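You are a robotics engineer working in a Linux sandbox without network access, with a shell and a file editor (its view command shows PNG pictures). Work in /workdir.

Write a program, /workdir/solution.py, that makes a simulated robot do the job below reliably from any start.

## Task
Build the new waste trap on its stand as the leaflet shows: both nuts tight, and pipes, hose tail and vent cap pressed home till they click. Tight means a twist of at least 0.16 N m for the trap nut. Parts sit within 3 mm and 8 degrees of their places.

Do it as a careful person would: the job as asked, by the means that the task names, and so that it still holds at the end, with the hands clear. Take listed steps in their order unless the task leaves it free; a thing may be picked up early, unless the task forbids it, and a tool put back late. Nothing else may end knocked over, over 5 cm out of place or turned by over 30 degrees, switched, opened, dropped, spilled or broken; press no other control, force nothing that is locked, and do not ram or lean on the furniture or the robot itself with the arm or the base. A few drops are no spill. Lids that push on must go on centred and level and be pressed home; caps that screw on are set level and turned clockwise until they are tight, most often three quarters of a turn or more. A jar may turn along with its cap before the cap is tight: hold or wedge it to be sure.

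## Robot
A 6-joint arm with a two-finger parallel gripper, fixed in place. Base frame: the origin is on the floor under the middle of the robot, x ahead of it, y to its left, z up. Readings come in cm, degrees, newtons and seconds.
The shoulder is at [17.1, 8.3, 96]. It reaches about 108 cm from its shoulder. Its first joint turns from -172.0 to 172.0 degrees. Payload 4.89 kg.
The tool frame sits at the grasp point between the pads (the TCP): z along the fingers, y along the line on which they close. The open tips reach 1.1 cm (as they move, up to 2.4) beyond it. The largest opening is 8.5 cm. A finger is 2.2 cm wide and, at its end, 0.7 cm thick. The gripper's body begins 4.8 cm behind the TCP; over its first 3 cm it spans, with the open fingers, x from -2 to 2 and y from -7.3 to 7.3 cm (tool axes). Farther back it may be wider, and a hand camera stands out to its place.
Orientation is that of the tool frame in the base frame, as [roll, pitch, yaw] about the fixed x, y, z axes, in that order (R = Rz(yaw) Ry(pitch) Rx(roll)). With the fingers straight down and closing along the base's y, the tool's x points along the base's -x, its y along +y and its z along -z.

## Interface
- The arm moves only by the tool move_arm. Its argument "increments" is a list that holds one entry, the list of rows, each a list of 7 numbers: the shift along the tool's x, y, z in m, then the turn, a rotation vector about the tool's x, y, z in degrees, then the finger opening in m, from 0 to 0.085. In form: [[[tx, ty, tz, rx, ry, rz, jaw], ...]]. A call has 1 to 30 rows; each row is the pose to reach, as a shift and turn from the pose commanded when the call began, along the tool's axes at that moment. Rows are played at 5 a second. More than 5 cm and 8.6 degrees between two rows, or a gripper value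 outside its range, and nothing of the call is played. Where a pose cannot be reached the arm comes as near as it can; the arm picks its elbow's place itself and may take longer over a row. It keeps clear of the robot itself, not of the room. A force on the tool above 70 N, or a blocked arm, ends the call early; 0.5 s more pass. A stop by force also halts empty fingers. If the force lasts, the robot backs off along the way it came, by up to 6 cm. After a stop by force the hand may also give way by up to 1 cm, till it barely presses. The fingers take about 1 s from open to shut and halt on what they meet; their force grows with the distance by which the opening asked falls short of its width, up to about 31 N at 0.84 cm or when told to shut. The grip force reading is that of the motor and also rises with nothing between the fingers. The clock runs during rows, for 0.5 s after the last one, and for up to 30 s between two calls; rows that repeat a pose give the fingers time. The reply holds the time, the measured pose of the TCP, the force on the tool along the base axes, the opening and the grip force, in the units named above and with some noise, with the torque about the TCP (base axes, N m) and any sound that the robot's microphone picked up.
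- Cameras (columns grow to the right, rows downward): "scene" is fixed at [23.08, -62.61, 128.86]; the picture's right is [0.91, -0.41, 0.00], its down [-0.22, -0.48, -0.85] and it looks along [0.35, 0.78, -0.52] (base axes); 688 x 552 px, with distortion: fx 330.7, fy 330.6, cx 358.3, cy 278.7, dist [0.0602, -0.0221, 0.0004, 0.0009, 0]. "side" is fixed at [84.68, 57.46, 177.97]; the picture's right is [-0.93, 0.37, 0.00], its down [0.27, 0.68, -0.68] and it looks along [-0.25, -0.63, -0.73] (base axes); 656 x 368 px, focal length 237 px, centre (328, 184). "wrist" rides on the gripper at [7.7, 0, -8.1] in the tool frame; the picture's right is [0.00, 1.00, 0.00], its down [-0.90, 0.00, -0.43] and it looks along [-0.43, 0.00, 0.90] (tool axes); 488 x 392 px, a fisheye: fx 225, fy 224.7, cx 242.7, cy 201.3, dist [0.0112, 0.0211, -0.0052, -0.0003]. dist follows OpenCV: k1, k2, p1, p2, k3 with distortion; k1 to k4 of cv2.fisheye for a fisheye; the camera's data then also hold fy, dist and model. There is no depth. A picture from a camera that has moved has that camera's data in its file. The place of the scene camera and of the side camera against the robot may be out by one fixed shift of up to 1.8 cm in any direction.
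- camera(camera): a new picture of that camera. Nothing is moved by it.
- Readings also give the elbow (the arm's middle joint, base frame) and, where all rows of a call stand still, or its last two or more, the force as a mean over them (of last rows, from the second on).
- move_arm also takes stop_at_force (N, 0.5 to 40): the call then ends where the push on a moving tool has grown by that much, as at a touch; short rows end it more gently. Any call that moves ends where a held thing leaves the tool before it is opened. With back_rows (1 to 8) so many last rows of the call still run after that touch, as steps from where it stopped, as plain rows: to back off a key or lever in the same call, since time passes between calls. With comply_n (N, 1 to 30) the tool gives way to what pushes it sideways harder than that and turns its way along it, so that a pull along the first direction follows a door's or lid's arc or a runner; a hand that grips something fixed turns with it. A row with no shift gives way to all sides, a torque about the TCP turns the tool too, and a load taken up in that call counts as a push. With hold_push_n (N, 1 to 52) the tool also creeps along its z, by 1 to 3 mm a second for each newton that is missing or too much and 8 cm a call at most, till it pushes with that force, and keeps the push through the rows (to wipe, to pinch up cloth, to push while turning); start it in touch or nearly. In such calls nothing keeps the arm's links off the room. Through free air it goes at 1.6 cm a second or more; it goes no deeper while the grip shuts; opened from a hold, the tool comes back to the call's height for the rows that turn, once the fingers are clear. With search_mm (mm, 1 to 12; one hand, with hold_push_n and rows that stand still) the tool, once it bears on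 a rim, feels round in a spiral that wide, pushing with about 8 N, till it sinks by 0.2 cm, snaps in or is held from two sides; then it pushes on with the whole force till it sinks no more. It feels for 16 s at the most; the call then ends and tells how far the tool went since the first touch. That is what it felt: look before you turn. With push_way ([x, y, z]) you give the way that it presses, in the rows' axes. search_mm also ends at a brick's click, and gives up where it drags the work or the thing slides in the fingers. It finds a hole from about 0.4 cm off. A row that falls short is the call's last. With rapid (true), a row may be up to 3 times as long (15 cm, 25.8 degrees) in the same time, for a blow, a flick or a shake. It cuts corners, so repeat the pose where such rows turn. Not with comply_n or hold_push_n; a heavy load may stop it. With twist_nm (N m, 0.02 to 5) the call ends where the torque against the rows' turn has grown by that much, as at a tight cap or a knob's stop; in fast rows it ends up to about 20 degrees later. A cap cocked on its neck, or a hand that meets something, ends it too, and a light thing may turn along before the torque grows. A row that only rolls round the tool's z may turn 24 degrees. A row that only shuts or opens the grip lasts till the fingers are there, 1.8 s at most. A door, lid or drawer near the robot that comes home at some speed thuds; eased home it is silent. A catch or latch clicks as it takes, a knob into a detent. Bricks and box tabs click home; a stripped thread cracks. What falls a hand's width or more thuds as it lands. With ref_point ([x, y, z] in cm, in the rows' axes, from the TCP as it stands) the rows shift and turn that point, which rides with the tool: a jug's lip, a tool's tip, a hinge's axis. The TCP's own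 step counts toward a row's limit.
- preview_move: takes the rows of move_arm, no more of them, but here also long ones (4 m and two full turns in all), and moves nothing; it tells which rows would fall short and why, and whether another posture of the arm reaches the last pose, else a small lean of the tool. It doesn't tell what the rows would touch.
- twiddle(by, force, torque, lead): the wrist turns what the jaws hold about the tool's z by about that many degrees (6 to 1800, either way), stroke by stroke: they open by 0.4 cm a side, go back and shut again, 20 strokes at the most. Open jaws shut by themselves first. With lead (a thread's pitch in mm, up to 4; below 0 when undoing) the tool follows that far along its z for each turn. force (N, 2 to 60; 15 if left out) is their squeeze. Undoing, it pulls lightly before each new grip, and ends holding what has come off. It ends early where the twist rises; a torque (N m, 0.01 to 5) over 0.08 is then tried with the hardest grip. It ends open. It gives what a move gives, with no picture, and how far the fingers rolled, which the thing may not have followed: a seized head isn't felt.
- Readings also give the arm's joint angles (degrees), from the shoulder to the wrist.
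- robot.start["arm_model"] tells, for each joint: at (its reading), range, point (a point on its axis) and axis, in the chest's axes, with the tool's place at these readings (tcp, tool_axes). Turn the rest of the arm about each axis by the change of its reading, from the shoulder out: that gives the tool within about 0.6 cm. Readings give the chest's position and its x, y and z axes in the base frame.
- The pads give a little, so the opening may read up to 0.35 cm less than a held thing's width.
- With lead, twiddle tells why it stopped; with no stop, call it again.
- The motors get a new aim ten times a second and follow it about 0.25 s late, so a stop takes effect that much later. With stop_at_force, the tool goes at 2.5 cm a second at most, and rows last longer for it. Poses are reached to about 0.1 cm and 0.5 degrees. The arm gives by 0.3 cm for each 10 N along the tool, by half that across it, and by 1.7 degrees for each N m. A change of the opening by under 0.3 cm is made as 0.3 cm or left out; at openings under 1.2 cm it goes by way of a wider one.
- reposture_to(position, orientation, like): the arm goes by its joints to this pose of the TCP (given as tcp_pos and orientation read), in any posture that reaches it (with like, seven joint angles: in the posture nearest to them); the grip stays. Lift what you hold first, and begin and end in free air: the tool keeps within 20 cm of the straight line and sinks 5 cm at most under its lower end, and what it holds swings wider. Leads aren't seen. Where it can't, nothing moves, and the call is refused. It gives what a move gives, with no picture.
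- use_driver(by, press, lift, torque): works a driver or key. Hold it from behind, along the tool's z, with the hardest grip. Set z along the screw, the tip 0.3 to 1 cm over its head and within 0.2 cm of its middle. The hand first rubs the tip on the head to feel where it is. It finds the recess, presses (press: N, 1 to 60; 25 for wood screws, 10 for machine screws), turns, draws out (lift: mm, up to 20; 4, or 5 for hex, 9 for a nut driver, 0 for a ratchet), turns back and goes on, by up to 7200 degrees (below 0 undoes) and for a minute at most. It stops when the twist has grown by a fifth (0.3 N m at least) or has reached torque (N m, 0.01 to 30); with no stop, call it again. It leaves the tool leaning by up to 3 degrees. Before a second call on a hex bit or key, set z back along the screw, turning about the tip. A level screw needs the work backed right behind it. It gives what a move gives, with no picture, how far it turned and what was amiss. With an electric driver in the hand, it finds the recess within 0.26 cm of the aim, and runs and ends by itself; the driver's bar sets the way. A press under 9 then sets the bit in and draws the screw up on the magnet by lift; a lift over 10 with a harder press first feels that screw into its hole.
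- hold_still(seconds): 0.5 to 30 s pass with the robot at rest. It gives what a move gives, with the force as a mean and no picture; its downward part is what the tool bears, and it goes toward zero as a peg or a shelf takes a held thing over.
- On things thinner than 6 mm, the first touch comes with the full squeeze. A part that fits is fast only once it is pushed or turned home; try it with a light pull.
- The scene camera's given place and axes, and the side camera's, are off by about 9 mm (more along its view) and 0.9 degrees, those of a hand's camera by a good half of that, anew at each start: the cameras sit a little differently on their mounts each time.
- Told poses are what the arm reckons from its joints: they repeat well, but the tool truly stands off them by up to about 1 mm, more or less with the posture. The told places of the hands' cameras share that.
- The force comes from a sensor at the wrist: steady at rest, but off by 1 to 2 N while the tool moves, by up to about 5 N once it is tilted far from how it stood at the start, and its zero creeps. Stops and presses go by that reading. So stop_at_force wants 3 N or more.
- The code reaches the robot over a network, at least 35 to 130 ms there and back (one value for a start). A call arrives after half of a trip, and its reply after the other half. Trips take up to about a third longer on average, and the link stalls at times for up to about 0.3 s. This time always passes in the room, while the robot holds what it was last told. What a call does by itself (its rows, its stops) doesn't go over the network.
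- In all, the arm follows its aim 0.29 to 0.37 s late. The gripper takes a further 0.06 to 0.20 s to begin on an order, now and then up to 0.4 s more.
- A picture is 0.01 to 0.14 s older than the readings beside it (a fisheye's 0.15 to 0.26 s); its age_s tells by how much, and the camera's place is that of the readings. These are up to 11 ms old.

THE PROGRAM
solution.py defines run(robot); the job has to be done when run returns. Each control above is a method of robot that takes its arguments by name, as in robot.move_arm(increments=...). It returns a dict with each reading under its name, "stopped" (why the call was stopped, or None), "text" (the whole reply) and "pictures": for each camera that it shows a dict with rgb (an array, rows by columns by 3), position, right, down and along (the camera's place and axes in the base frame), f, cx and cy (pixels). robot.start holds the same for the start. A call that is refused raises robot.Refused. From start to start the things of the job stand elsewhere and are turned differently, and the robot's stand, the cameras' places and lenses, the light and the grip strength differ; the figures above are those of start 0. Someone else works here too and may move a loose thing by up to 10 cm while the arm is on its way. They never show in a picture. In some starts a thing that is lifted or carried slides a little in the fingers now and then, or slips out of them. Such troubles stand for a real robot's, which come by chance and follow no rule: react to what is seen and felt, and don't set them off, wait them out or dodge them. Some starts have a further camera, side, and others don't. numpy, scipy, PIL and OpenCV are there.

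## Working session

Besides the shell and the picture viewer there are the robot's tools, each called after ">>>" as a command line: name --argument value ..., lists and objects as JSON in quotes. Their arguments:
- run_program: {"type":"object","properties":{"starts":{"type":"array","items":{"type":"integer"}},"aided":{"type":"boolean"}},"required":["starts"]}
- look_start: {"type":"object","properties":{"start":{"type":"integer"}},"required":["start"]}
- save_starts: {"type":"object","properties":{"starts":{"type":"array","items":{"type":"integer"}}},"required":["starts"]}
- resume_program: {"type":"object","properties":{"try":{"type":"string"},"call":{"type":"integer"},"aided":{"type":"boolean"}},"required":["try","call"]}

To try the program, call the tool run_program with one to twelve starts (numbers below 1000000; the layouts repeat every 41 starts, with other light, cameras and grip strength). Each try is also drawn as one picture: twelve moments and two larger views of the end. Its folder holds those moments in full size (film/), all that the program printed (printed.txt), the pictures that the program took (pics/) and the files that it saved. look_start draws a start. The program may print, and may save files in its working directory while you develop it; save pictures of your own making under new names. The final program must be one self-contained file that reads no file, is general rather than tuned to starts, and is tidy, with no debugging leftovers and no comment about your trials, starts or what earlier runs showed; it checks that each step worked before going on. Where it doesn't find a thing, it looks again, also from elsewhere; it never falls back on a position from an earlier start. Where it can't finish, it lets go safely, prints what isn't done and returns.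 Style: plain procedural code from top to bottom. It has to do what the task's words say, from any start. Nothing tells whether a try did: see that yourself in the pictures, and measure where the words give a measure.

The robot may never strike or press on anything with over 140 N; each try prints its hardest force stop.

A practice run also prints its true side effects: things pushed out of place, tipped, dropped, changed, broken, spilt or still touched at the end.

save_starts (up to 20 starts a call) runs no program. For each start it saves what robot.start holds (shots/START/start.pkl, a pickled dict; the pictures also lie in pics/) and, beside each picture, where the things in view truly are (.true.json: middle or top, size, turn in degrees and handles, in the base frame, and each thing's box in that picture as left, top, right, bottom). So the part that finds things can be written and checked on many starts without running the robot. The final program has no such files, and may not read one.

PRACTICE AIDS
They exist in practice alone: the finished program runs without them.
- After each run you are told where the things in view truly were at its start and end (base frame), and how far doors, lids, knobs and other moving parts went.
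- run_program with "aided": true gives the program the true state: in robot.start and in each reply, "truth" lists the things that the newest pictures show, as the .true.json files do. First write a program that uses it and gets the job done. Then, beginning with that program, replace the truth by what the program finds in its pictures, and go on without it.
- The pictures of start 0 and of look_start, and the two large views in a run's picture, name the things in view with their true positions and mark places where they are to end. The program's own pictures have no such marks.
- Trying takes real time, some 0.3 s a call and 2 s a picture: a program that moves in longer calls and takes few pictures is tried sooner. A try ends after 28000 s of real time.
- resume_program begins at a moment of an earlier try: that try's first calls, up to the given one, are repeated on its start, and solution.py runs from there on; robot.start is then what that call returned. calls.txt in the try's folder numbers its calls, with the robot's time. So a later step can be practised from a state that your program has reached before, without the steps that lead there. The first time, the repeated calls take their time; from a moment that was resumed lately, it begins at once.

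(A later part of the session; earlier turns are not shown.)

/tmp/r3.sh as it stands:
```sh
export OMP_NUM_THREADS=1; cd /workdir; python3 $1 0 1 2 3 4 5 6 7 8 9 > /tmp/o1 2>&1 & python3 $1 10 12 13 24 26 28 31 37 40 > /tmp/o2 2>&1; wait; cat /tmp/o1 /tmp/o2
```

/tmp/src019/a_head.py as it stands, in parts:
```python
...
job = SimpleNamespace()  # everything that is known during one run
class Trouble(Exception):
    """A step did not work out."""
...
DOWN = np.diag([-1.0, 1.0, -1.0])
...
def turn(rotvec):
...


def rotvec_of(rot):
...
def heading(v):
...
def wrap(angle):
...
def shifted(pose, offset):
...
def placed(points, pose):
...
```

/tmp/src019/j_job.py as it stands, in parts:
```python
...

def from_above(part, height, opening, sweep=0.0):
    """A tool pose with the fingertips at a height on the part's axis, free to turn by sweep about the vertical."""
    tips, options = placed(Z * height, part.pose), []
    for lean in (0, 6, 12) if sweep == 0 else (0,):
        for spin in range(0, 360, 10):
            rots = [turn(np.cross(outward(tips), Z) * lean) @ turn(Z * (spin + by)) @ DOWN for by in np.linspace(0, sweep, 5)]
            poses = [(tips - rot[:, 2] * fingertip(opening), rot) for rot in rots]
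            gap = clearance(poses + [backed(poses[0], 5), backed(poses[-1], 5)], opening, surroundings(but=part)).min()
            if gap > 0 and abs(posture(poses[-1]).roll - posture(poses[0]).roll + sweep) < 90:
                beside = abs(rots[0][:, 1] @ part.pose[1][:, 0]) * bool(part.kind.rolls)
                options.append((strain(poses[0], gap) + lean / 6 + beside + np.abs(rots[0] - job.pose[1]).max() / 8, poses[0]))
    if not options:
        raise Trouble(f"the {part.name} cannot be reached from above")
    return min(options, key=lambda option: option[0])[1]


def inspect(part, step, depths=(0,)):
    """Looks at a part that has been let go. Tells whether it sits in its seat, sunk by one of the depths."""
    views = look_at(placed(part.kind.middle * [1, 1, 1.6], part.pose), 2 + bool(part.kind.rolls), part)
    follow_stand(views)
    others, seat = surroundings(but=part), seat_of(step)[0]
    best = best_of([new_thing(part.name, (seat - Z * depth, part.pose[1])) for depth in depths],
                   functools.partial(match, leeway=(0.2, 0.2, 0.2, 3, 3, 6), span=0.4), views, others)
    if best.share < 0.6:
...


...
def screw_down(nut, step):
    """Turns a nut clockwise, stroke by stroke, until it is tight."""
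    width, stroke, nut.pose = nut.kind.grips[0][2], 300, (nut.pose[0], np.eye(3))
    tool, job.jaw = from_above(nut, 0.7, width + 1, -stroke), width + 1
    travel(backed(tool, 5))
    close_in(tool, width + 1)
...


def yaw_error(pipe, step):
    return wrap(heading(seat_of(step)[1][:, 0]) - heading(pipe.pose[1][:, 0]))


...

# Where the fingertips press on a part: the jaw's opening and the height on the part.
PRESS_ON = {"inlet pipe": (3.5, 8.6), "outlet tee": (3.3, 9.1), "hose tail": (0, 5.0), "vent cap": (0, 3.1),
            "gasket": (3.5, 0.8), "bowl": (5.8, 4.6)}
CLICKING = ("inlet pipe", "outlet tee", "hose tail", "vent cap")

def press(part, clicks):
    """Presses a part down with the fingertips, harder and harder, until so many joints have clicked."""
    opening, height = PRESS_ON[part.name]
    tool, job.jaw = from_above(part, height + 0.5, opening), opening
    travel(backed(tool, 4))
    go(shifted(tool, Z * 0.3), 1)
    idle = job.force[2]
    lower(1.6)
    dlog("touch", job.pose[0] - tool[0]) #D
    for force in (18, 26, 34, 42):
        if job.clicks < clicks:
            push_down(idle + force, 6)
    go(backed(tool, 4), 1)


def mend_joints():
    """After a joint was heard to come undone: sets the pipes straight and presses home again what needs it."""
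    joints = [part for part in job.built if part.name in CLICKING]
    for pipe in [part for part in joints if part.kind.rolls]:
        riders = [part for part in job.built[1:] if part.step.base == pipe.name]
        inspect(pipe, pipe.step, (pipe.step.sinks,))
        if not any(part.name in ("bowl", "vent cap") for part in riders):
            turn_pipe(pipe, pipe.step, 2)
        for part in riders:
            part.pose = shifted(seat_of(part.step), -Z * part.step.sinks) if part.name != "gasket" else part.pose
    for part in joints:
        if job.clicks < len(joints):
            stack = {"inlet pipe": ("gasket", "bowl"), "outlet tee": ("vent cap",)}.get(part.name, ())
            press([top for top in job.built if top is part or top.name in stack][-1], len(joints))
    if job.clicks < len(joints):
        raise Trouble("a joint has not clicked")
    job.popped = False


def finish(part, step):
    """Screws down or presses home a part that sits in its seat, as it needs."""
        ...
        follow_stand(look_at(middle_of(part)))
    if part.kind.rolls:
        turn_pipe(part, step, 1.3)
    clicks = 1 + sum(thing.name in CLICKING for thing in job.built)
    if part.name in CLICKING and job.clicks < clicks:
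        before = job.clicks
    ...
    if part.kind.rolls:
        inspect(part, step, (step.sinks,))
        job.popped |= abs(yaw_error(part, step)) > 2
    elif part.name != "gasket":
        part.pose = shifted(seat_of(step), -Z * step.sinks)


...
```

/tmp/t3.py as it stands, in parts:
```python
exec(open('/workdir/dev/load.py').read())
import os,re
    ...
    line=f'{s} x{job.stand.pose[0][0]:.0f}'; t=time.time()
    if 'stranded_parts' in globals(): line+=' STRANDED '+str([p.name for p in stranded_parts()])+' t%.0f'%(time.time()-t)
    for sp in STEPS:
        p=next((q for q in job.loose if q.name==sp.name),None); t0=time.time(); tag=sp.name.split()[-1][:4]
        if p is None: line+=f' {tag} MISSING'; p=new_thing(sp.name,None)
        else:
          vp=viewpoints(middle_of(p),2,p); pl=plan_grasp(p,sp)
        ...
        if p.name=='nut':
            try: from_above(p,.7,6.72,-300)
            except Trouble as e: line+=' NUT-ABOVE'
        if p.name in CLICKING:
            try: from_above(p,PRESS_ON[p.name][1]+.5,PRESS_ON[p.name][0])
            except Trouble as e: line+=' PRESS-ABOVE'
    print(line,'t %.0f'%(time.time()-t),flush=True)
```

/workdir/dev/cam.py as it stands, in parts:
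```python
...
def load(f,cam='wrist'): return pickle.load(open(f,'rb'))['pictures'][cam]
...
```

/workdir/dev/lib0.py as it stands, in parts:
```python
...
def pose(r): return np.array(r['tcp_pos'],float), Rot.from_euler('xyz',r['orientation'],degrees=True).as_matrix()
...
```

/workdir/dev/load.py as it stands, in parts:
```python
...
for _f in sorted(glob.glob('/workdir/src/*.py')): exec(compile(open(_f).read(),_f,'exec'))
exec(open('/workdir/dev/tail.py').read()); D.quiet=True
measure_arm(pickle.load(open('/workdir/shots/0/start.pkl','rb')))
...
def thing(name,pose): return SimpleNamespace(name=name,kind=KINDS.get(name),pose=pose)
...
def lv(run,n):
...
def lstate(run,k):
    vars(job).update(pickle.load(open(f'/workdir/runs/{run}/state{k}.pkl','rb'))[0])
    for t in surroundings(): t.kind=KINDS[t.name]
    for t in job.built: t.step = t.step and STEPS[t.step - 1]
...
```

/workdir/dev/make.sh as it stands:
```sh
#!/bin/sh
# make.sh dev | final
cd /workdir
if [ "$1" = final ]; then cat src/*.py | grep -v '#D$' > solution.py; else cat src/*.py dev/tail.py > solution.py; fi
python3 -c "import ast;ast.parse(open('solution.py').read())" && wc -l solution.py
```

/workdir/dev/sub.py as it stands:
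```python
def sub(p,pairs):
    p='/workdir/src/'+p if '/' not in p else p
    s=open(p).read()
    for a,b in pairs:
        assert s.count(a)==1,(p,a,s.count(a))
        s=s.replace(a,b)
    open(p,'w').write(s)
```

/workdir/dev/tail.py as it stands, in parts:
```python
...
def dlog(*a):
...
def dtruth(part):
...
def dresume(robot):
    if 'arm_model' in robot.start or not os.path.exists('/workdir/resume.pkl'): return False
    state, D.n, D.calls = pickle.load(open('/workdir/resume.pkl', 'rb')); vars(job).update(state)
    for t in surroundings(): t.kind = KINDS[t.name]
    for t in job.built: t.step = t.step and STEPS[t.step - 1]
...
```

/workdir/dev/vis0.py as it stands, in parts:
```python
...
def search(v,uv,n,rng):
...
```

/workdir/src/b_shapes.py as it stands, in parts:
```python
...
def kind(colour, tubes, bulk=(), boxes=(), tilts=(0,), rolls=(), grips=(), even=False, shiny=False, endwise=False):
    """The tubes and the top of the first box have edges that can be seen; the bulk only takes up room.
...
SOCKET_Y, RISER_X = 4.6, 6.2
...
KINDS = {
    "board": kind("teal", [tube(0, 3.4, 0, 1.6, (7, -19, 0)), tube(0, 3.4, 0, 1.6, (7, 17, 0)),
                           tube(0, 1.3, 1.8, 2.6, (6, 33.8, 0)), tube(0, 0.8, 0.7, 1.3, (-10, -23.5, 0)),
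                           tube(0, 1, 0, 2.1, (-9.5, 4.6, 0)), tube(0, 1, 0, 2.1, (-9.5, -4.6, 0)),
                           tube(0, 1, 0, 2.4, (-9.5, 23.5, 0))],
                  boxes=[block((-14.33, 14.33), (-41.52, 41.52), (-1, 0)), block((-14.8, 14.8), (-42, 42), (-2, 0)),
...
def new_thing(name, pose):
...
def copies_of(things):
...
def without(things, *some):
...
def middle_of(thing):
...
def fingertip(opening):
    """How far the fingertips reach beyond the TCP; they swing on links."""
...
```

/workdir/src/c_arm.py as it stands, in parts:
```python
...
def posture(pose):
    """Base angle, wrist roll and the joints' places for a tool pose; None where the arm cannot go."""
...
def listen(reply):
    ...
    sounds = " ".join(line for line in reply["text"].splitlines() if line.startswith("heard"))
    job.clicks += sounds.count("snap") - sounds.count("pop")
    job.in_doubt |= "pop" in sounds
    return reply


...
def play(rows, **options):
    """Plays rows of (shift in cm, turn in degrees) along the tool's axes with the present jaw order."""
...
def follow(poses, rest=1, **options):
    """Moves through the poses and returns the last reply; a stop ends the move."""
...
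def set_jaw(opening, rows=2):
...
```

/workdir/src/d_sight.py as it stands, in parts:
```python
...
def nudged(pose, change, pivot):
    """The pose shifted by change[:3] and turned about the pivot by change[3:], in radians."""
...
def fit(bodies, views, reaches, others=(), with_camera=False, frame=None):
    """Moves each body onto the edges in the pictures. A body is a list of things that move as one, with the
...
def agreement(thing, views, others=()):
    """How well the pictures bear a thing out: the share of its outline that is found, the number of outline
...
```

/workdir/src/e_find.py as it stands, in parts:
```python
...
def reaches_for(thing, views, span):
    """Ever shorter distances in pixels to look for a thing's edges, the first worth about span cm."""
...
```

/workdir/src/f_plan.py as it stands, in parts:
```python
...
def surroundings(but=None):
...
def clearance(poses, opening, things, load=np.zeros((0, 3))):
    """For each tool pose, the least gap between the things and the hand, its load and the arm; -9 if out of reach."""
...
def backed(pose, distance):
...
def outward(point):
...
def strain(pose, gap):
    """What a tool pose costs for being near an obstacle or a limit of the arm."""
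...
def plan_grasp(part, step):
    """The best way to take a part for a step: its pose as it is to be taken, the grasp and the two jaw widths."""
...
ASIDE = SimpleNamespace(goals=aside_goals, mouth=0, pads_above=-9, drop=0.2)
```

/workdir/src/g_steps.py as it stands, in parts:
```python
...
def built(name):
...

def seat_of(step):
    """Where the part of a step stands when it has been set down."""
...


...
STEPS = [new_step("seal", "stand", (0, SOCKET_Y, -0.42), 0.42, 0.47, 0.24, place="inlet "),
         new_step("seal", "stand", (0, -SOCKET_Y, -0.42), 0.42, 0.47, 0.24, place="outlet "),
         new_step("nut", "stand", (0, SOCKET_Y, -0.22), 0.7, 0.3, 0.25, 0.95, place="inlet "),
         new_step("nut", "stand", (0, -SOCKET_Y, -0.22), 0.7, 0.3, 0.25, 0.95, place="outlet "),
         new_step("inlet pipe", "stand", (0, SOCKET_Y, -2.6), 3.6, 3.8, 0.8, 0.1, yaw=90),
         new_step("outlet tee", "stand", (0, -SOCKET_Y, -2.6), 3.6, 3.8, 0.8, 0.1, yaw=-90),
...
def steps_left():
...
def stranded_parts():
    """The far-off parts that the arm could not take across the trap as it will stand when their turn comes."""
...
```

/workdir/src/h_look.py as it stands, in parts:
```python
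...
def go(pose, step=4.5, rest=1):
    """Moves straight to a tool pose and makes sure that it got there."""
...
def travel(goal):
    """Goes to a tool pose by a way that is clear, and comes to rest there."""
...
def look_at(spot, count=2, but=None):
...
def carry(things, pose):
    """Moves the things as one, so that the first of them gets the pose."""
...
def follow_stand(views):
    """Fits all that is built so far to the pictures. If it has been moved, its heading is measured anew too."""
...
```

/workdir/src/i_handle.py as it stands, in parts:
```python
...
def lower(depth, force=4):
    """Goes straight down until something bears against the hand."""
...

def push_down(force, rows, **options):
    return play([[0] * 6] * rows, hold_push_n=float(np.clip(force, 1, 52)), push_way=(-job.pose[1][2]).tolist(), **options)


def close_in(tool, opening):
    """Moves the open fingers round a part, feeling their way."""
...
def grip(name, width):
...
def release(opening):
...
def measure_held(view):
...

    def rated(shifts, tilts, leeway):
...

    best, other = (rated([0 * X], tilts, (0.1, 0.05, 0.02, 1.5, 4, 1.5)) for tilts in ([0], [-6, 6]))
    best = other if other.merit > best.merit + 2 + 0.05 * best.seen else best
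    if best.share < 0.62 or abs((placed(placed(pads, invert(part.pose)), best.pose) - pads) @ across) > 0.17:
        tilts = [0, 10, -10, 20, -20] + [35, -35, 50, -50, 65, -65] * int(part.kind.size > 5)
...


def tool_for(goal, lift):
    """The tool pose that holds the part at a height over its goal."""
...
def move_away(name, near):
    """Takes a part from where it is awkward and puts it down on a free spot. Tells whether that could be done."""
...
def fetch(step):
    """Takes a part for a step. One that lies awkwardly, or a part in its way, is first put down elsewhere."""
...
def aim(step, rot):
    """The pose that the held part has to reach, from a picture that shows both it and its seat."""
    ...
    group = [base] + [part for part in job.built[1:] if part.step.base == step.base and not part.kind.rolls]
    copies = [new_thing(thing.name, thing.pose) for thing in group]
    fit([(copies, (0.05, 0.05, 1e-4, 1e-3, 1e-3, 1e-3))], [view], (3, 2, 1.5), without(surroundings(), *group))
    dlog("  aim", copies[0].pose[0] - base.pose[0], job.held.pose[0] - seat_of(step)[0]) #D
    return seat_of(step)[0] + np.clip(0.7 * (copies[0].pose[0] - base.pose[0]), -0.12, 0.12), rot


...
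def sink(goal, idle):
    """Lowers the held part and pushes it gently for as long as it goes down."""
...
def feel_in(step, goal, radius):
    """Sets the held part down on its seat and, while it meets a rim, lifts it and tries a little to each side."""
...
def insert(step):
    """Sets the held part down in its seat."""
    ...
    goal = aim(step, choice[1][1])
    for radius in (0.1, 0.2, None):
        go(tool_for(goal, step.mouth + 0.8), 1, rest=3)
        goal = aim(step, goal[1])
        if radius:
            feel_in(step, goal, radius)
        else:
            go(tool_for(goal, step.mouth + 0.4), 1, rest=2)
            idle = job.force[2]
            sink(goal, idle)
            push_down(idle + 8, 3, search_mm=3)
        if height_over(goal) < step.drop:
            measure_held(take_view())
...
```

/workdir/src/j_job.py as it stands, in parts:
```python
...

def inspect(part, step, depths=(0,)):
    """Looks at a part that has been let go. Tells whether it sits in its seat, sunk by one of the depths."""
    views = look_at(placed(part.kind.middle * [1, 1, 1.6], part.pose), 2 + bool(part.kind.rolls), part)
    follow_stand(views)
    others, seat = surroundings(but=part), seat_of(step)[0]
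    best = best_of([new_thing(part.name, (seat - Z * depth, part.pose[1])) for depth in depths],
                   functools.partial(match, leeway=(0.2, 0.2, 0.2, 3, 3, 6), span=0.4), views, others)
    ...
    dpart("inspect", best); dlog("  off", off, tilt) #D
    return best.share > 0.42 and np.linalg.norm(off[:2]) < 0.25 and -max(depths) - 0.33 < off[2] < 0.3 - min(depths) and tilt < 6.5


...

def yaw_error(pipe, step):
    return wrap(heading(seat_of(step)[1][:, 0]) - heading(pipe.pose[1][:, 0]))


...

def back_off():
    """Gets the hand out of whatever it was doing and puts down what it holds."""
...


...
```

```bash
cd /workdir; cat > /tmp/e.py <<'EOF'
exec(open('/workdir/dev/sub.py').read())
sub('i_handle.py',[('''    best, other = (rated([0 * X], tilts, (0.1, 0.05, 0.02, 1.5, 4, 1.5)) for tilts in ([0], [-6, 6]))
    best = other if other.merit > best.merit + 2 + 0.05 * best.seen else best
''','''    best = rated([0 * X], [0], (0.1, 0.05, 0.02, 1.2, 3, 1.2))
'''),
('''def push_down(force, rows, **options):
    return play([[0] * 6] * rows, hold_push_n=float(np.clip(force, 1, 52)), push_way=(-job.pose[1][2]).tolist(), **options)
''','''def push_down(force, rows):
    play([[0] * 6] * rows, hold_push_n=float(np.clip(force, 1, 52)), push_way=(-job.pose[1][2]).tolist())
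'''),
('''    copies = [new_thing(thing.name, thing.pose) for thing in group]
''','''    copies = copies_of(group)
'''),
('''    return seat_of(step)[0] + np.clip(0.7 * (copies[0].pose[0] - base.pose[0]), -0.12, 0.12), rot
''','''    goal = seat_of(step)[0] + np.clip(0.7 * (copies[0].pose[0] - base.pose[0]), -0.12, 0.12), rot
    if clearance([tool_for(goal, step.mouth + 0.4)], job.widths[0], surroundings(but=job.held))[0] < 0:
        raise Trouble(f"the {step.name} has shifted in the fingers too much")
    return goal
'''),
('''    for radius in (0.1, 0.2, None):
        go(tool_for(goal, step.mouth + 0.8), 1, rest=3)
        goal = aim(step, goal[1])
        if radius:
            feel_in(step, goal, radius)
        else:
            go(tool_for(goal, step.mouth + 0.4), 1, rest=2)
            idle = job.force[2]
            sink(goal, idle)
            push_down(idle + 8, 3, search_mm=3)
''','''    for radius in (0.1, 0.2, 0.3):
        go(tool_for(goal, step.mouth + 0.8), 1, rest=3)
        goal = aim(step, goal[1])
        feel_in(step, goal, radius)
''')])
s=open('/workdir/src/j_job.py').read()
def cut(s,a,b,new): i=s.index(a); j=s.index(b); return s[:i]+new+s[j:]
s=cut(s,'def from_above','def inspect','''def spun(pose, angle, part):
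    """The pose turned about the upright axis of a part."""
    return nudged(pose, [0, 0, 0, 0, 0, np.radians(angle)], part.pose[0])


def from_above(part, point, opening, sweep=0.0):
    """A tool pose with the fingertips at a point of the part, free to go round the part's axis by sweep."""
    tips, options = placed(np.array(point), part.pose), []
    for lean, spin in itertools.product((0, 6, 12) if sweep == 0 else (0,), range(0, 360, 10)):
        rot = turn(np.cross(outward(tips), Z) * lean) @ turn(Z * spin) @ DOWN
        tool = tips - rot[:, 2] * fingertip(opening), rot
        poses = [spun(tool, by, part) for by in np.linspace(0, sweep, 5 if sweep else 1)]
        gap = clearance(poses + [backed(tool, 5), backed(poses[-1], 5)], opening, surroundings(but=part)).min()
        if gap > 0 and abs(posture(poses[-1]).roll - posture(tool).roll + sweep) < 90 and clearance([tool], opening, [part]) > 0:
            beside = abs(rot[:, 1] @ part.pose[1][:, 0]) * bool(part.kind.rolls)
            options.append((strain(tool, gap) + lean / 6 + beside + np.abs(rot - job.pose[1]).max() / 8, tool))
    if not options:
        raise Trouble(f"the {part.name} cannot be reached from above")
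    return min(options, key=lambda option: option[0])[1]


''')
s=cut(s,'def yaw_error','# Where the fingertips press','''def riders_of(base):
    """A part of the trap with all that is built onto it."""
    return [base] + [rider for part in job.built[1:] if part.step.base == base.name for rider in riders_of(part)]


def measure_turn(pipe, step):
    """Looks how far a pipe has to be turned in its socket for its branch to point the right way."""
    group, fits = riders_of(pipe), []
    views, others = look_at(placed(pipe.kind.middle * [1, 1, 1.6], pipe.pose), 3, pipe), without(surroundings(), *group)
    for by in (0, 8, -8, 16, -16, 24, -24, 32, -32):
        copies = copies_of(group)
        carry(copies, spun(pipe.pose, by, pipe))
        fit([(copies, (0.1, 0.1, 0.1, 1e-3, 1e-3, 6))], views, reaches_for(pipe, views, 0.5), others, frame=(pipe.pose[0], np.eye(3)))
        merit = sum(agreement(copy, views, others + without(copies, copy))[2] for copy in copies)
        fits.append((merit, wrap(heading(copies[0].pose[1][:, 0]) - heading(pipe.pose[1][:, 0]))))
    carry(group, spun(pipe.pose, max(fits)[1], pipe))
    dlog("turn", pipe.name, "m %.0f" % max(fits)[0], "yaw error", wrap(heading(seat_of(step)[1][:, 0]) - heading(pipe.pose[1][:, 0])), dtruth(pipe)) #D
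    return wrap(heading(seat_of(step)[1][:, 0]) - heading(pipe.pose[1][:, 0]))


def handle_of(pipe):
    """Where the fingertips hold a pipe to turn it, and the width there."""
    riders = [part.name for part in riders_of(pipe)]
    if pipe.name == "inlet pipe":
        return ((RISER_X, 0, 8), 2.86) if "bowl" in riders else ((0, 0, 7.3), 5.2)
    return ((0, 0, 7.6), 4.2) if "vent cap" in riders else ((0, 0, 9.3), 2.8)


def turn_pipe(pipe, step, within):
    """Turns a pipe in its socket until its branch points the right way. Tells whether it had to be turned."""
    point, width = handle_of(pipe)
    for attempt in range(5):
        error = measure_turn(pipe, step)
        if abs(error) < within + 0.25 * attempt:
            return attempt > 0
        tool, job.jaw = from_above(pipe, point, width + 1.2, error), width + 1.2
        travel(backed(tool, 5))
        close_in(tool, width + 1.2)
        grip(pipe.name, width)
        before = job.pose
        follow([spun(before, by, pipe) for by in np.linspace(0, error, int(abs(error) / 8) + 2)[1:]], 2, twist_nm=0.8)
        carry(riders_of(pipe), spun(pipe.pose, rotvec_of(job.pose[1] @ before[1].T)[2], pipe))
        release(width + 1.2)
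    raise Trouble(f"the {pipe.name} does not turn the right way")


''')
s=cut(s,'def press(','def finish','''def press(part, clicks):
    """Presses a part down with the fingertips, harder and harder, until so many joints have clicked."""
    opening, height = PRESS_ON[part.name]
    tool, job.jaw = from_above(part, Z * (height + 0.5), opening), opening
    travel(backed(tool, 4))
    go(shifted(tool, Z * 0.3), 1)
    idle = job.force[2]
    lower(1.6)
    dlog("touch", job.pose[0] - tool[0]) #D
    for force in (18, 26, 34, 42):
        if job.clicks < clicks:
            push_down(idle + force, 6)
    if opening:
        push_down(idle + 2, 4)
        set_jaw(opening + 1.2)
    go(backed(tool, 4), 1)


def check_joints():
    """Makes sure that the pipes point the right way and that whatever has come undone is pressed home again."""
    joints = [part for part in job.built if part.name in CLICKING]
    for _ in range(4):
        follow_stand(look_at(job.stand.pose[0] + Z * 2))
        turned = [turn_pipe(pipe, pipe.step, 1.7) for pipe in joints if pipe.kind.rolls]
        if not any(turned) and job.clicks >= len(joints):
            job.in_doubt = False
            return
        for part in joints:
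            if job.clicks < len(joints):
                stack = {"inlet pipe": ("gasket", "bowl"), "outlet tee": ("vent cap",)}.get(part.name, ())
                press([top for top in job.built if top is part or top.name in stack][-1], len(joints))
    raise Trouble("a joint does not stay home")


''')
open('/workdir/src/j_job.py','w').write(s)
sub('j_job.py',[('from_above(nut, 0.7, width + 1, -stroke)','from_above(nut, Z * 0.7, width + 1, -stroke)'),
('''    if part.kind.rolls:
        turn_pipe(part, step, 1.3)
''','''    if part.kind.rolls:
        part.pose = seat_of(step)[0], turn(Z * heading(part.pose[1][:, 0]))
        turn_pipe(part, step, 1.0)
'''),
('''        inspect(part, step, (step.sinks,))
        job.popped |= abs(yaw_error(part, step)) > 2
''','''        inspect(part, step, (step.sinks,))
        job.in_doubt |= abs(measure_turn(part, step)) > 1.7
''')])
EOF
python3 /tmp/e.py; grep -n "popped\|yaw_error" src/*.py; grep -h -A1 "touch \[" runs/019_start[3679]/log.txt | grep -v "^--" | head -20;  grep -h "inspect \(inlet\|outlet\)" -A1 runs/019_start[3679]/log.txt | grep off
```

```text
src/j_job.py:226:    while steps_left() or job.popped:
src/j_job.py:231:            if job.popped and job.seated is None:
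src/j_job.py:259:                     misses=[], threaded=False, clicks=0, popped=False, searches=0, troubles=0, jaw=8.5,
  560 v68 touch [ 0.09 -0.04 -0.48]
  563 v68     > None heard: snap [83.03 10.83 94.13] [-3.1 -1.8 17. ]
  679 v84 touch [ 0.02  0.   -0.42]
  683 v84     > None heard: snap [83.11  1.5  94.53] [-4.1  0.8 26.3]
  866 v114 touch [-0.   -0.09 -0.31]
  870 v114     > None heard: snap [82.96 16.81 97.4 ] [-4.2 -0.4 25.3]
  985 v132 touch [-0.02  0.02 -0.35]
  987 v132     > None heard: snap [83.03  1.45 97.93] [-3.3  1.  18.3]
  632 v81 touch [-0.01 -0.1  -0.43]
  635 v81     > None heard: snap [68.11 15.55 94.23] [-1.6 -1.7 15.2]
  753 v97 touch [ 0.01  0.04 -0.41]
  758 v97     > None heard: snap [68.03  6.26 94.61] [-2.5  3.3 25.5]
  951 v133 touch [-0.01  0.01 -0.32]
  955 v133     > None heard: snap [68.03 21.71 97.52] [-4.3  0.6 26.2]
 1013 v142 touch [-0.04 -0.01 -0.42]
 1015 v142     > None heard: snap [67.97  6.23 98.02] [-2.7  0.5 18.3]
  546 v68 touch [ 0.02  0.01 -0.48]
  551 v68     > None heard: snap [83.19 10.58 94.26] [-4.2 -1.6 28.1]
  737 v93 touch [ 0.04  0.   -0.36]
  741 v93     > stopped in row 6: the held thing left the tool; the commanded pose is now the measured one heard: snap [83.14  1.23 94.55] [-0.2 -0.7  7.3]
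  519 v65   off [-0.13  0.    0.05] 2.18
  552 v68   off [-0.04  0.02  0.07] 2.09
  579 v71   off [ 0.05 -0.03 -0.12] 0.44
  639 v81   off [-0.1   0.03 -0.04] 0.95
  671 v84   off [ 0.02 -0.01 -0.06] 0.48
  699 v87   off [ 0.   -0.01 -0.15] 0.83
  572 v75   off [0.08 0.07 0.03] 1.75
  599 v78   off [0.03 0.08 0.02] 1.48
  625 v81   off [0.05 0.05 0.02] 1.66
  651 v84   off [-0.03 -0.03 -0.12] 0.39
  711 v94   off [-0.01  0.08 -0.07] 0.56
  746 v97   off [-0.05 -0.01 -0.07] 0.35
  774 v100   off [ 0.01  0.01 -0.14] 0.43
  785 v103   off [-0.01 -0.03 -0.12] 0.43
  796 v106   off [ 0.    0.01 -0.18] 0.49
  506 v65   off [-0.06 -0.04  0.05] 2.07
  538 v68   off [-0.02  0.04  0.05] 1.72
  568 v71   off [ 0.   -0.06 -0.13] 0.33
  695 v90   off [-0.06  0.05 -0.07] 1.09
  729 v93   off [ 0.01 -0.03 -0.05] 0.24
  758 v96   off [ 0.01 -0.04 -0.16] 0.47
  539 v77   off [0.   0.04 0.02] 1.62
  566 v80   off [-0.02 -0.05 -0.13] 0.44
  623 v90   off [ 0.07  0.01 -0.04] 0.85
  652 v93   off [-0.06 -0.05 -0.01] 0.23
  679 v96   off [ 0.03 -0.   -0.17] 0.39
  830 v114   off [-0.01 -0.    0.05] 2.03
  856 v117   off [-0.09  0.02  0.06] 1.82
  868 v120   off [-0.01 -0.03 -0.16] 0.45
 1302 v168   off [0.03 0.04 0.08] 1.81
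 1317 v171   off [ 0.1  -0.06 -0.08] 1.64
```

```bash
cd /workdir; cat > /tmp/e.py <<'EOF'
exec(open('/workdir/dev/sub.py').read())
s=open('/workdir/src/j_job.py').read()
def cut(s,a,b,new): i=s.index(a); j=s.index(b); return s[:i]+new+s[j:]
s=cut(s,'def finish','def back_off','''def confirm(part, step):
    """Makes sure that a part is in its seat. One that has taken its thread or has clicked must be."""
    fast = job.threaded or job.clicks > len(joints_built())
    if not inspect(part, step) and not fast:
        job.seated = None
        raise Trouble(f"the {part.name} does not sit in its place")


def finish(part, step):
    """Screws down or presses home a part that sits in its seat, as it needs."""
    if part.name == "nut":
        screw_down(part, step)
    if part.kind.rolls:
        turn_pipe(part, step, 1.0)
    if part.name in CLICKING and job.clicks <= len(joints_built()):
        snaps = job.snaps
        press(part, len(joints_built()) + 1)
        if job.snaps == snaps:
            raise Trouble(f"the {part.name} has not clicked")
    if step.sinks:
        confirm(part, step)
    if part.kind.rolls:
        job.in_doubt |= abs(yaw_error(part, step)) > 1.7
    elif part.name != "gasket":
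        part.pose = shifted(seat_of(step), -Z * step.sinks)


# ---------------------------------------------------------------- the job

def fit_part(step):
    """Does one step of the leaflet, or what is left of it."""
    if job.seated is None:
        for part in stranded_parts() if step.name == "inlet pipe" else ():
            move_away(part.name, middle_of(part))
        fetch(step)
        insert(step)
        job.seated = job.handled
    part = job.seated
    confirm(part, step)
    finish(part, step)
    part.step, job.seated, job.handled, job.misses, job.threaded = step, None, None, [], False
    job.loose, job.built = without(job.loose, part), job.built + [part]
    job.in_doubt |= not steps_left()


''')
open('/workdir/src/j_job.py','w').write(s)
sub('j_job.py',[('steps_left() or job.popped:','steps_left() or job.in_doubt:'),('''            if job.popped and job.seated is None:
                mend_joints()''','''            if job.in_doubt and job.seated is None:
                check_joints()'''),
('clicks=0, popped=False,','clicks=0, snaps=0, in_doubt=False,'),
('''    joints = [part for part in job.built if part.name in CLICKING]
    for _ in range(4):''','''    joints = joints_built()
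    for _ in range(4):'''),
('''def press(part, clicks):''','''def joints_built():
    return [part for part in job.built if part.name in CLICKING]


def press(part, clicks):'''),
('''def inspect(part, step, depths=(0,)):
    """Looks at a part that has been let go. Tells whether it sits in its seat, sunk by one of the depths."""
''','''def inspect(part, step):
    """Looks at a part that has been let go. Tells whether it sits in its seat, sunk in or not."""
'''),
('''    others, seat = surroundings(but=part), seat_of(step)[0]
''','''    others, seat, depths = surroundings(but=part), seat_of(step)[0], np.arange(0, step.sinks + 0.01, 0.45)
'''),
('''    return best.share > 0.42 and np.linalg.norm(off[:2]) < 0.25 and -max(depths) - 0.33 < off[2] < 0.3 - min(depths) and tilt < 6.5
''','''    return best.share > 0.42 and np.linalg.norm(off[:2]) < 0.25 and -step.sinks - 0.33 < off[2] < 0.3 and tilt < 6.5
'''),
('''    tips, options = placed(np.array(point), part.pose), []
''','''    tips, own, options = placed(np.array(point), part.pose), riders_of(part), []
'''),
('''        gap = clearance(poses + [backed(tool, 5), backed(poses[-1], 5)], opening, surroundings(but=part)).min()
        if gap > 0 and abs(posture(poses[-1]).roll - posture(tool).roll + sweep) < 90 and clearance([tool], opening, [part]) > 0:
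''','''        gap = clearance(poses + [backed(tool, 5), backed(poses[-1], 5)], opening, without(surroundings(), *own)).min()
        if gap > 0 and abs(posture(poses[-1]).roll - posture(tool).roll + sweep) < 90 and clearance([tool], opening, own)[0] > 0:
'''),
('''def riders_of(base):
    """A part of the trap with all that is built onto it."""
    return [base] + [rider for part in job.built[1:] if part.step.base == base.name for rider in riders_of(part)]
''','''def yaw_error(pipe, step):
    return wrap(heading(seat_of(step)[1][:, 0]) - heading(pipe.pose[1][:, 0]))
'''),
('''(0.1, 0.1, 0.1, 1e-3, 1e-3, 6))''','''(0.1, 0.1, 0.1, 1, 1, 6))'''),
('''"yaw error", wrap(heading(seat_of(step)[1][:, 0]) - heading(pipe.pose[1][:, 0])), dtruth(pipe)) #D
    return wrap(heading(seat_of(step)[1][:, 0]) - heading(pipe.pose[1][:, 0]))''','''"yaw error", yaw_error(pipe, step), dtruth(pipe)) #D
    return yaw_error(pipe, step)'''),
])
sub('g_steps.py',[('''def seat_of(step):''','''def riders_of(base):
    """A part of the trap with all that is built onto it."""
    return [base] + [rider for part in job.built[1:] if part.step.base == base.name for rider in riders_of(part)]


def seat_of(step):''')])
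sub('c_arm.py',[('''    job.clicks += sounds.count("snap") - sounds.count("pop")
''','''    job.snaps += sounds.count("snap")
    job.clicks += sounds.count("snap") - sounds.count("pop")
''')])
sub('/workdir/dev/tail.py',[("vars(job).update(state)\n","vars(job).update(state); job.stand_spot = getattr(job, 'stand_spot', job.stand.pose[0])\n")])
EOF
python3 /tmp/e.py; sed -i 's/from_above(p,.7,/from_above(p,Z*.7,/; s/from_above(p,PRESS_ON\[p.name\]\[1\]+.5,/from_above(p,Z*(PRESS_ON[p.name][1]+.5),/' /tmp/t3.py
python3 - <<'EOF'
s=open('/workdir/dev/load.py').read()
s=s.replace("for t in surroundings(): t.kind=KINDS[t.name]","for t in surroundings(): t.kind=KINDS[t.name]; t.step=getattr(t,'step',None)")
open('/workdir/dev/load.py','w').write(s)
s=open('/tmp/t3.py').read()
s=s.replace("""    if 'stranded_parts' in globals(): line+=' STRANDED '+str([p.name for p in stranded_parts()])+' t%.0f'%(time.time()-t)\n""","")
s=s.replace("""    for sp in STEPS:\n""","""    for sp in STEPS:
        if sp.name=='inlet pipe':
            t0=time.time(); S=stranded_parts(); line+=' STRANDED '+str([(p.name,plan_grasp(p,ASIDE) is not None) for p in S])+' t%.0f'%(time.time()-t0)\n""")
s=s.replace("""    print(line,""","""    for q in job.built:
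        if q.kind.rolls:
            pt,w=handle_of(q)
            for e in (-15,15):
                try: from_above(q,pt,w+1.2,e)
                except Trouble: line+=' TURN-'+q.name
    for nm in ('bowl','vent cap','hose tail'):
        try: from_above(built(nm),Z*(PRESS_ON[nm][1]+.5),PRESS_ON[nm][0])
        except Trouble: line+=' REPRESS-'+nm
    print(line,""")
open('/tmp/t3.py','w').write(s)
EOF
time sh /tmp/r3.sh /tmp/t3.py
```

```text
0 x73 seal 1.6 0/0 | seal 1.6 0/0 | nut 0.2 0/0 | nut 0.2 0/0 | STRANDED [] t0 pipe 1.6 40/45 | tee 2.1 21/75 | valv 0.4 0/0 | floa 0.6 0/0 | tail 2.3 43/45 w1.78 | cap 0.2 0/0 | gask 1.4 0/0 | bowl 1.9 1/60 | stra 0.5 0/0 | t 29
1 x73 seal 1.6 0/0 | seal 1.6 0/0 | nut 0.4 4/15 | nut 0.4 8/15 | STRANDED [] t0 pipe 1.6 40/45 | tee 3.9 47/45 | valv 0.4 0/0 | floa 0.6 0/0 | tail 1.0 28/60 | cap 0.2 0/0 | gask 1.4 0/0 | bowl 0.7 0/0 | stra 0.5 0/0 | t 30
2 x78 seal 1.6 0/0 | seal 1.6 0/0 | nut 0.3 6/15 | nut 0.2 1/0 | STRANDED [] t3 pipe 0.4 0/0 | tee 2.9 33/60 | valv 0.4 0/0 | floa 0.6 0/0 | tail 0.9 30/60 | cap 2.8 15/90 | gask 1.4 0/0 | bowl 0.7 0/0 | stra 0.5 0/0 | t 33
3 x83 seal 1.6 0/0 | seal 1.6 0/0 | nut 0.2 0/0 | nut 0.2 0/0 | STRANDED [] t1 pipe 4.5 31/75 | tee 1.9 45/45 | valv 0.4 0/0 | floa 0.6 0/0 | tail 1.1 45/45 | cap 0.2 0/0 | gask 1.4 0/0 | bowl 0.7 15/15 | stra 0.5 0/0 | t 30
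4 x68 seal 1.6 0/0 | seal 1.6 0/0 | nut 0.2 0/0 | nut 0.3 6/15 | STRANDED [] t0 pipe 1.9 28/60 | tee 2.8 0/90 | valv 0.4 1/0 | floa 0.6 0/0 | tail 1.0 29/60 | cap 0.2 0/0 | gask 1.4 0/0 | bowl 0.7 0/0 | stra 0.5 0/0 | t 31
5 x73 seal 1.6 0/0 | seal 1.6 0/0 | nut 0.2 0/0 | nut 0.2 0/0 | STRANDED [] t2 pipe 1.6 40/45 | tee 3.7 33/75 | valv 2.1 13/75 | floa 0.6 0/0 | tail 1.6 46/45 | cap 0.2 0/0 | gask 1.4 0/0 | bowl 0.7 0/0 | stra 0.5 0/0 | t 32
6 x68 seal 1.6 0/0 | seal 1.6 0/0 | nut 0.2 0/0 | nut 0.2 0/0 | STRANDED [] t0 pipe 2.4 25/60 | tee 1.9 15/75 | valv 0.4 0/0 | floa 0.6 0/0 | tail 1.2 43/60 | cap 0.2 0/0 | gask 1.4 0/0 | bowl 0.7 0/0 | stra 0.5 0/0 | t 32
7 x83 seal 1.6 0/0 | seal 1.6 0/0 | nut 0.2 0/0 | nut 0.2 0/0 | STRANDED [('vent cap', True)] t17 pipe 3.4 38/60 | tee 4.0 53/45 | valv 0.5 15/15 | floa 0.6 0/0 | tail 1.1 35/45 |
   cap NONE [94.78  1.06 75.68] r 89 tilt 89 aside True
 gask 1.4 0/0 | bowl 0.7 15/15 | stra 0.5 0/0 | t 62
8 x73 seal 1.6 0/0 | seal 1.6 0/0 | nut 0.2 0/0 | nut 0.2 1/0 | STRANDED [] t3 pipe 1.6 40/45 | tee 1.7 44/45 | valv 0.6 15/15 | floa 2.3 10/75 | tail 1.3 30/60 | cap 0.2 0/0 | gask 1.3 0/0 | bowl 0.7 0/0 | stra 0.5 0/0 | t 35
9 x78 seal 1.6 0/0 | seal 1.6 0/0 | nut 0.2 0/0 | nut 0.2 0/0 | STRANDED [] t6 pipe 1.7 40/45 | tee 1.5 34/45 | valv 0.5 15/15 | floa 0.6 2/0 | tail 1.8 15/75 | cap 0.2 15/15 | gask 1.4 0/0 | bowl 0.7 0/0 | stra 0.5 0/0 | t 37
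10 x68 seal 1.6 0/0 | seal 1.6 0/0 | nut 0.2 0/0 | nut 0.2 0/0 | STRANDED [] t0 pipe 1.2 40/45 | tee 5.6 41/60 w4.2 | valv 0.4 0/0 | floa 0.6 0/0 | tail 1.8 13/75 | cap 0.2 0/0 | gask 1.4 0/0 | bowl 0.7 0/0 | stra 0.5 0/0 | t 29
12 x83 seal 1.6 0/0 | seal 1.6 0/0 | nut 0.2 0/0 | nut 0.2 0/0 | STRANDED [('inlet pipe', True), ('check valve', True)] t22
   pipe NONE [91.53 18.83 76.47] r 88 tilt 97 aside True
 tee 0.2 0/0 |
   valv NONE [ 93.7  -22.11  74.47] r 90 tilt 92 aside True
 floa 0.6 0/0 | tail 1.2 45/45 | cap 0.2 0/0 | gask 1.3 0/0 | bowl 0.7 0/0 | stra 0.6 26/0 | t 71
13 x88 seal 1.6 0/0 | seal 1.6 0/0 | nut 0.2 0/0 | nut 0.2 0/0 | STRANDED [] t3 pipe 4.4 15/75 w3.8 | tee 1.9 45/45 | valv 1.6 29/60 | floa 0.9 15/15 | tail 2.7 21/75 | cap 0.2 0/0 | gask 1.3 0/0 | bowl 0.7 15/15 | stra 0.7 0/0 | t 28
24 x83 seal 1.5 0/0 | seal 1.5 0/0 | nut 0.2 0/0 | nut 0.3 4/15 | STRANDED [] t3 pipe 4.7 31/75 | tee 4.5 33/75 | valv 3.0 2/60 | floa 0.7 0/0 | tail 1.1 45/45 | cap 0.2 0/0 | gask 1.4 0/0 | bowl 0.7 0/0 | stra 0.5 0/0 | t 29
26 x83 seal 1.5 0/0 | seal 1.5 0/0 | nut 0.2 0/0 | nut 0.2 1/0 | STRANDED [] t3 pipe 0.8 13/30 | tee 2.1 30/60 | valv 0.4 0/0 | floa 0.6 0/0 | tail 1.8 15/75 | cap 0.2 0/0 | gask 1.4 0/0 | bowl 0.7 0/0 | stra 0.5 0/0 | t 30
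28 x88 seal 1.6 0/0 | seal 1.6 0/0 | nut 0.2 1/0 | nut 0.2 0/0 | STRANDED [('hose tail', True)] t11 pipe 1.8 40/45 | tee 1.9 45/45 | valv 0.5 0/0 | floa 0.6 0/0 |
   tail NONE [ 99.   -25.28  75.39] r 96 tilt 114 aside True
 cap 0.4 15/15 | gask 1.4 0/0 | bowl 1.4 30/30 | stra 0.7 0/0 | t 48
31 x68 seal 1.5 0/0 | seal 1.5 0/0 | nut 0.2 0/0 | nut 0.2 0/0 | STRANDED [] t0 pipe 1.2 35/45 | tee 1.6 42/45 | valv 0.4 0/0 | floa 0.6 0/0 | tail 1.8 15/75 w1.78 | cap 0.2 0/0 | gask 1.4 0/0 | bowl 0.7 0/0 | stra 0.5 0/0 | t 27
37 x83 seal 1.5 0/0 | seal 1.5 0/0 | nut 0.2 0/0 | nut 0.2 0/0 | STRANDED [] t3 pipe 4.4 31/75 | tee 4.5 33/75 | valv 0.4 0/0 | floa 0.6 1/0 | tail 1.7 57/60 | cap 0.6 7/30 | gask 1.3 0/0 | bowl 0.7 0/0 | stra 0.5 0/0 | t 32
40 x83 seal 1.6 0/0 | seal 1.6 0/0 | nut 0.2 0/0 | nut 0.2 0/0 | STRANDED [('bowl', True)] t3 pipe 2.5 41/45 | tee 1.8 45/45 | valv 0.4 0/0 | floa 3.0 9/90 | tail 1.0 29/60 | cap 0.2 0/0 | gask 1.4 0/0 |
   bowl NONE [97.08 49.89 76.21] r 104 tilt 58 aside False
 stra 0.5 0/0 | t 31
real	5m50.404s
user	11m10.578s
sys	0m3.484s
```

```bash
cd /workdir; cat > /tmp/m1.py <<'EOF'
exec(open('/workdir/dev/load.py').read())
import re
for s in (40,12,5,13,3,10):
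    run=f'019_start{s}'; ks=sorted(int(re.search(r'state(\d+)',f).group(1)) for f in glob.glob(f'runs/{run}/state*.pkl'))
    k0=ks[0]; lstate(run,k0); yaw0=job.stand.pose[1]
    lstate(run,ks[-1]); carry(job.built,(job.stand.pose[0],yaw0))
    N=len(glob.glob(f'runs/{run}/v*.pkl')); vs=[lv(run,n) for n in (N-1,N)]
    job.loose=[]; job.stand_spot=job.stand.pose[0]; look_at=lambda *a: vs
    follow_stand(vs); out=run
    for p in job.built:
        if p.kind.rolls:
            t=time.time(); e=measure_turn(p,p.step); out+=f' | {p.name} {e:.1f} truth {[t["yaw"] for t in vs[-1].truth if t["name"]==p.name]} t{time.time()-t:.1f}'
    print(out)
EOF
python3 /tmp/m1.py
```

```text
019_start40 | inlet pipe 13.9 truth [-103.0] t0.6 | outlet tee 0.0 truth [-91.0] t0.3
019_start12 | inlet pipe 2.8 truth [-93.0] t0.5 | outlet tee 0.9 truth [-91.0] t0.3
019_start5 | inlet pipe 2.7 truth [-92.0] t0.5 | outlet tee 0.2 truth [-91.0] t0.3
019_start13 | inlet pipe -1.8 truth [-88.0] t0.5 | outlet tee -2.1 truth [-88.0] t0.3
019_start3 | inlet pipe -1.1 truth [-89.0] t0.5 | outlet tee -0.5 truth [-89.0] t0.3
019_start10 | inlet pipe 0.4 truth [-90.0] t0.5 | outlet tee 1.6 truth [-91.0] t0.3
```

```bash
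cd /workdir; cat > /tmp/e.py <<'EOF'
exec(open('/workdir/dev/sub.py').read())
sub('j_job.py',[('turn_pipe(pipe, pipe.step, 1.7)','turn_pipe(pipe, pipe.step, 1.7 * YAW_WITHIN[pipe.name])'),
('turn_pipe(part, step, 1.0)','turn_pipe(part, step, YAW_WITHIN[part.name])'),
('abs(yaw_error(part, step)) > 1.7','abs(yaw_error(part, step)) > 1.7 * YAW_WITHIN[part.name]'),
('def yaw_error(pipe, step):','''# The inlet pipe carries the hose tail far out on its branch, so it has to be turned more exactly.
YAW_WITHIN = {"inlet pipe": 1.0, "outlet tee": 2.2}


def yaw_error(pipe, step):''')])
EOF
python3 /tmp/e.py; sh dev/make.sh dev; python3 -m pyflakes solution.py 2>&1 | head; rm -rf /tmp/src020; cp -r src /tmp/src020; ls resume.pkl; df -h /workdir | tail -1; du -sh runs
```

```text
1877 solution.py
python3.13: No module named pyflakes
/dev/vda        252G  4.0G   78G   5% /
2.3G	runs
ls: cannot access 'resume.pkl': No such file or directory
```

```bash
cd /workdir; cat > dev/lint.py <<'EOF'
import symtable,builtins,sys,ast,re
src=open(sys.argv[1] if len(sys.argv)>1 else '/workdir/solution.py').read(); top=symtable.symtable(src,'s','exec')
defined={s.get_name() for s in top.get_symbols() if s.is_assigned() or s.is_imported() or s.is_namespace()}; used=set()
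def walk(t):
    for s in t.get_symbols():
        if s.is_referenced() and (s.is_global() or t is top):
            used.add(s.get_name())
            if s.get_name() not in defined and not hasattr(builtins,s.get_name()): print('undefined',s.get_name(),t.get_name())
        if t is not top and s.is_local() and not s.is_referenced() and s.get_name() not in('_','.0') and not any(s.get_name() in [x.get_name() for x in c.get_symbols()] for c in t.get_children()): print('unused local',s.get_name(),t.get_name())
    for c in t.get_children(): walk(c)
walk(top); print('unused',defined-used)
print('job attrs',sorted(set(re.findall(r'job\.(\w+)',src))))
print('long',[i+1 for i,l in enumerate(src.split('\n')) if len(l)>120])
EOF
python3 dev/lint.py
```

```text
unused local some without
unused local opening pad_points
unused local back pad_points
unused local width hand_balls
unused local radius hand_balls
unused local back follow
unused local blockers fit
unused local trust colour_signs
unused local points fused
unused local rolls rest_shapes
unused local patch best_views
unused local thing reaches_for
unused local span reaches_for
unused local scale reaches_for
unused local part jostled
unused local shift jostled
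unused local tilt jostled
unused local views hollow_on_top
unused local axis hollow_on_top
unused local ring hollow_on_top
unused local views colour_strength
unused local signs colour_strength
unused local grid colour_strength
unused local near_signs find_parts
unused local but surroundings
unused local hand clearance
unused local spin viewpoints
unused local lift best_goal
unused local back best_goal
unused local grasp goals
unused local origin goals
unused local rot goals
unused local extra_spin survey_poses
unused local spin survey_poses
unused local lean survey_poses
unused local target survey_poses
unused local rots survey_poses
unused local views share_built
unused local tilts rated
unused local radius feel_in
unused local stack check_joints
unused {'run'}
job attrs ['arm', 'board', 'built', 'camera_error', 'clicks', 'force', 'grip_width', 'handled', 'held', 'hold', 'in_doubt', 'jaw', 'leaflet', 'loose', 'misses', 'pose', 'robot', 'searches', 'seated', 'snaps', 'stand', 'stand_spot', 'threaded', 'troubles', 'width', 'widths']
long [187, 188, 541, 542, 663, 683, 763, 776, 797, 885, 966, 1063, 1116, 1215, 1255, 1295, 1321, 1475, 1561, 1588, 1632, 1824, 1834, 1844, 1845, 1850, 1858, 1860, 1864, 1868, 1872]
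```

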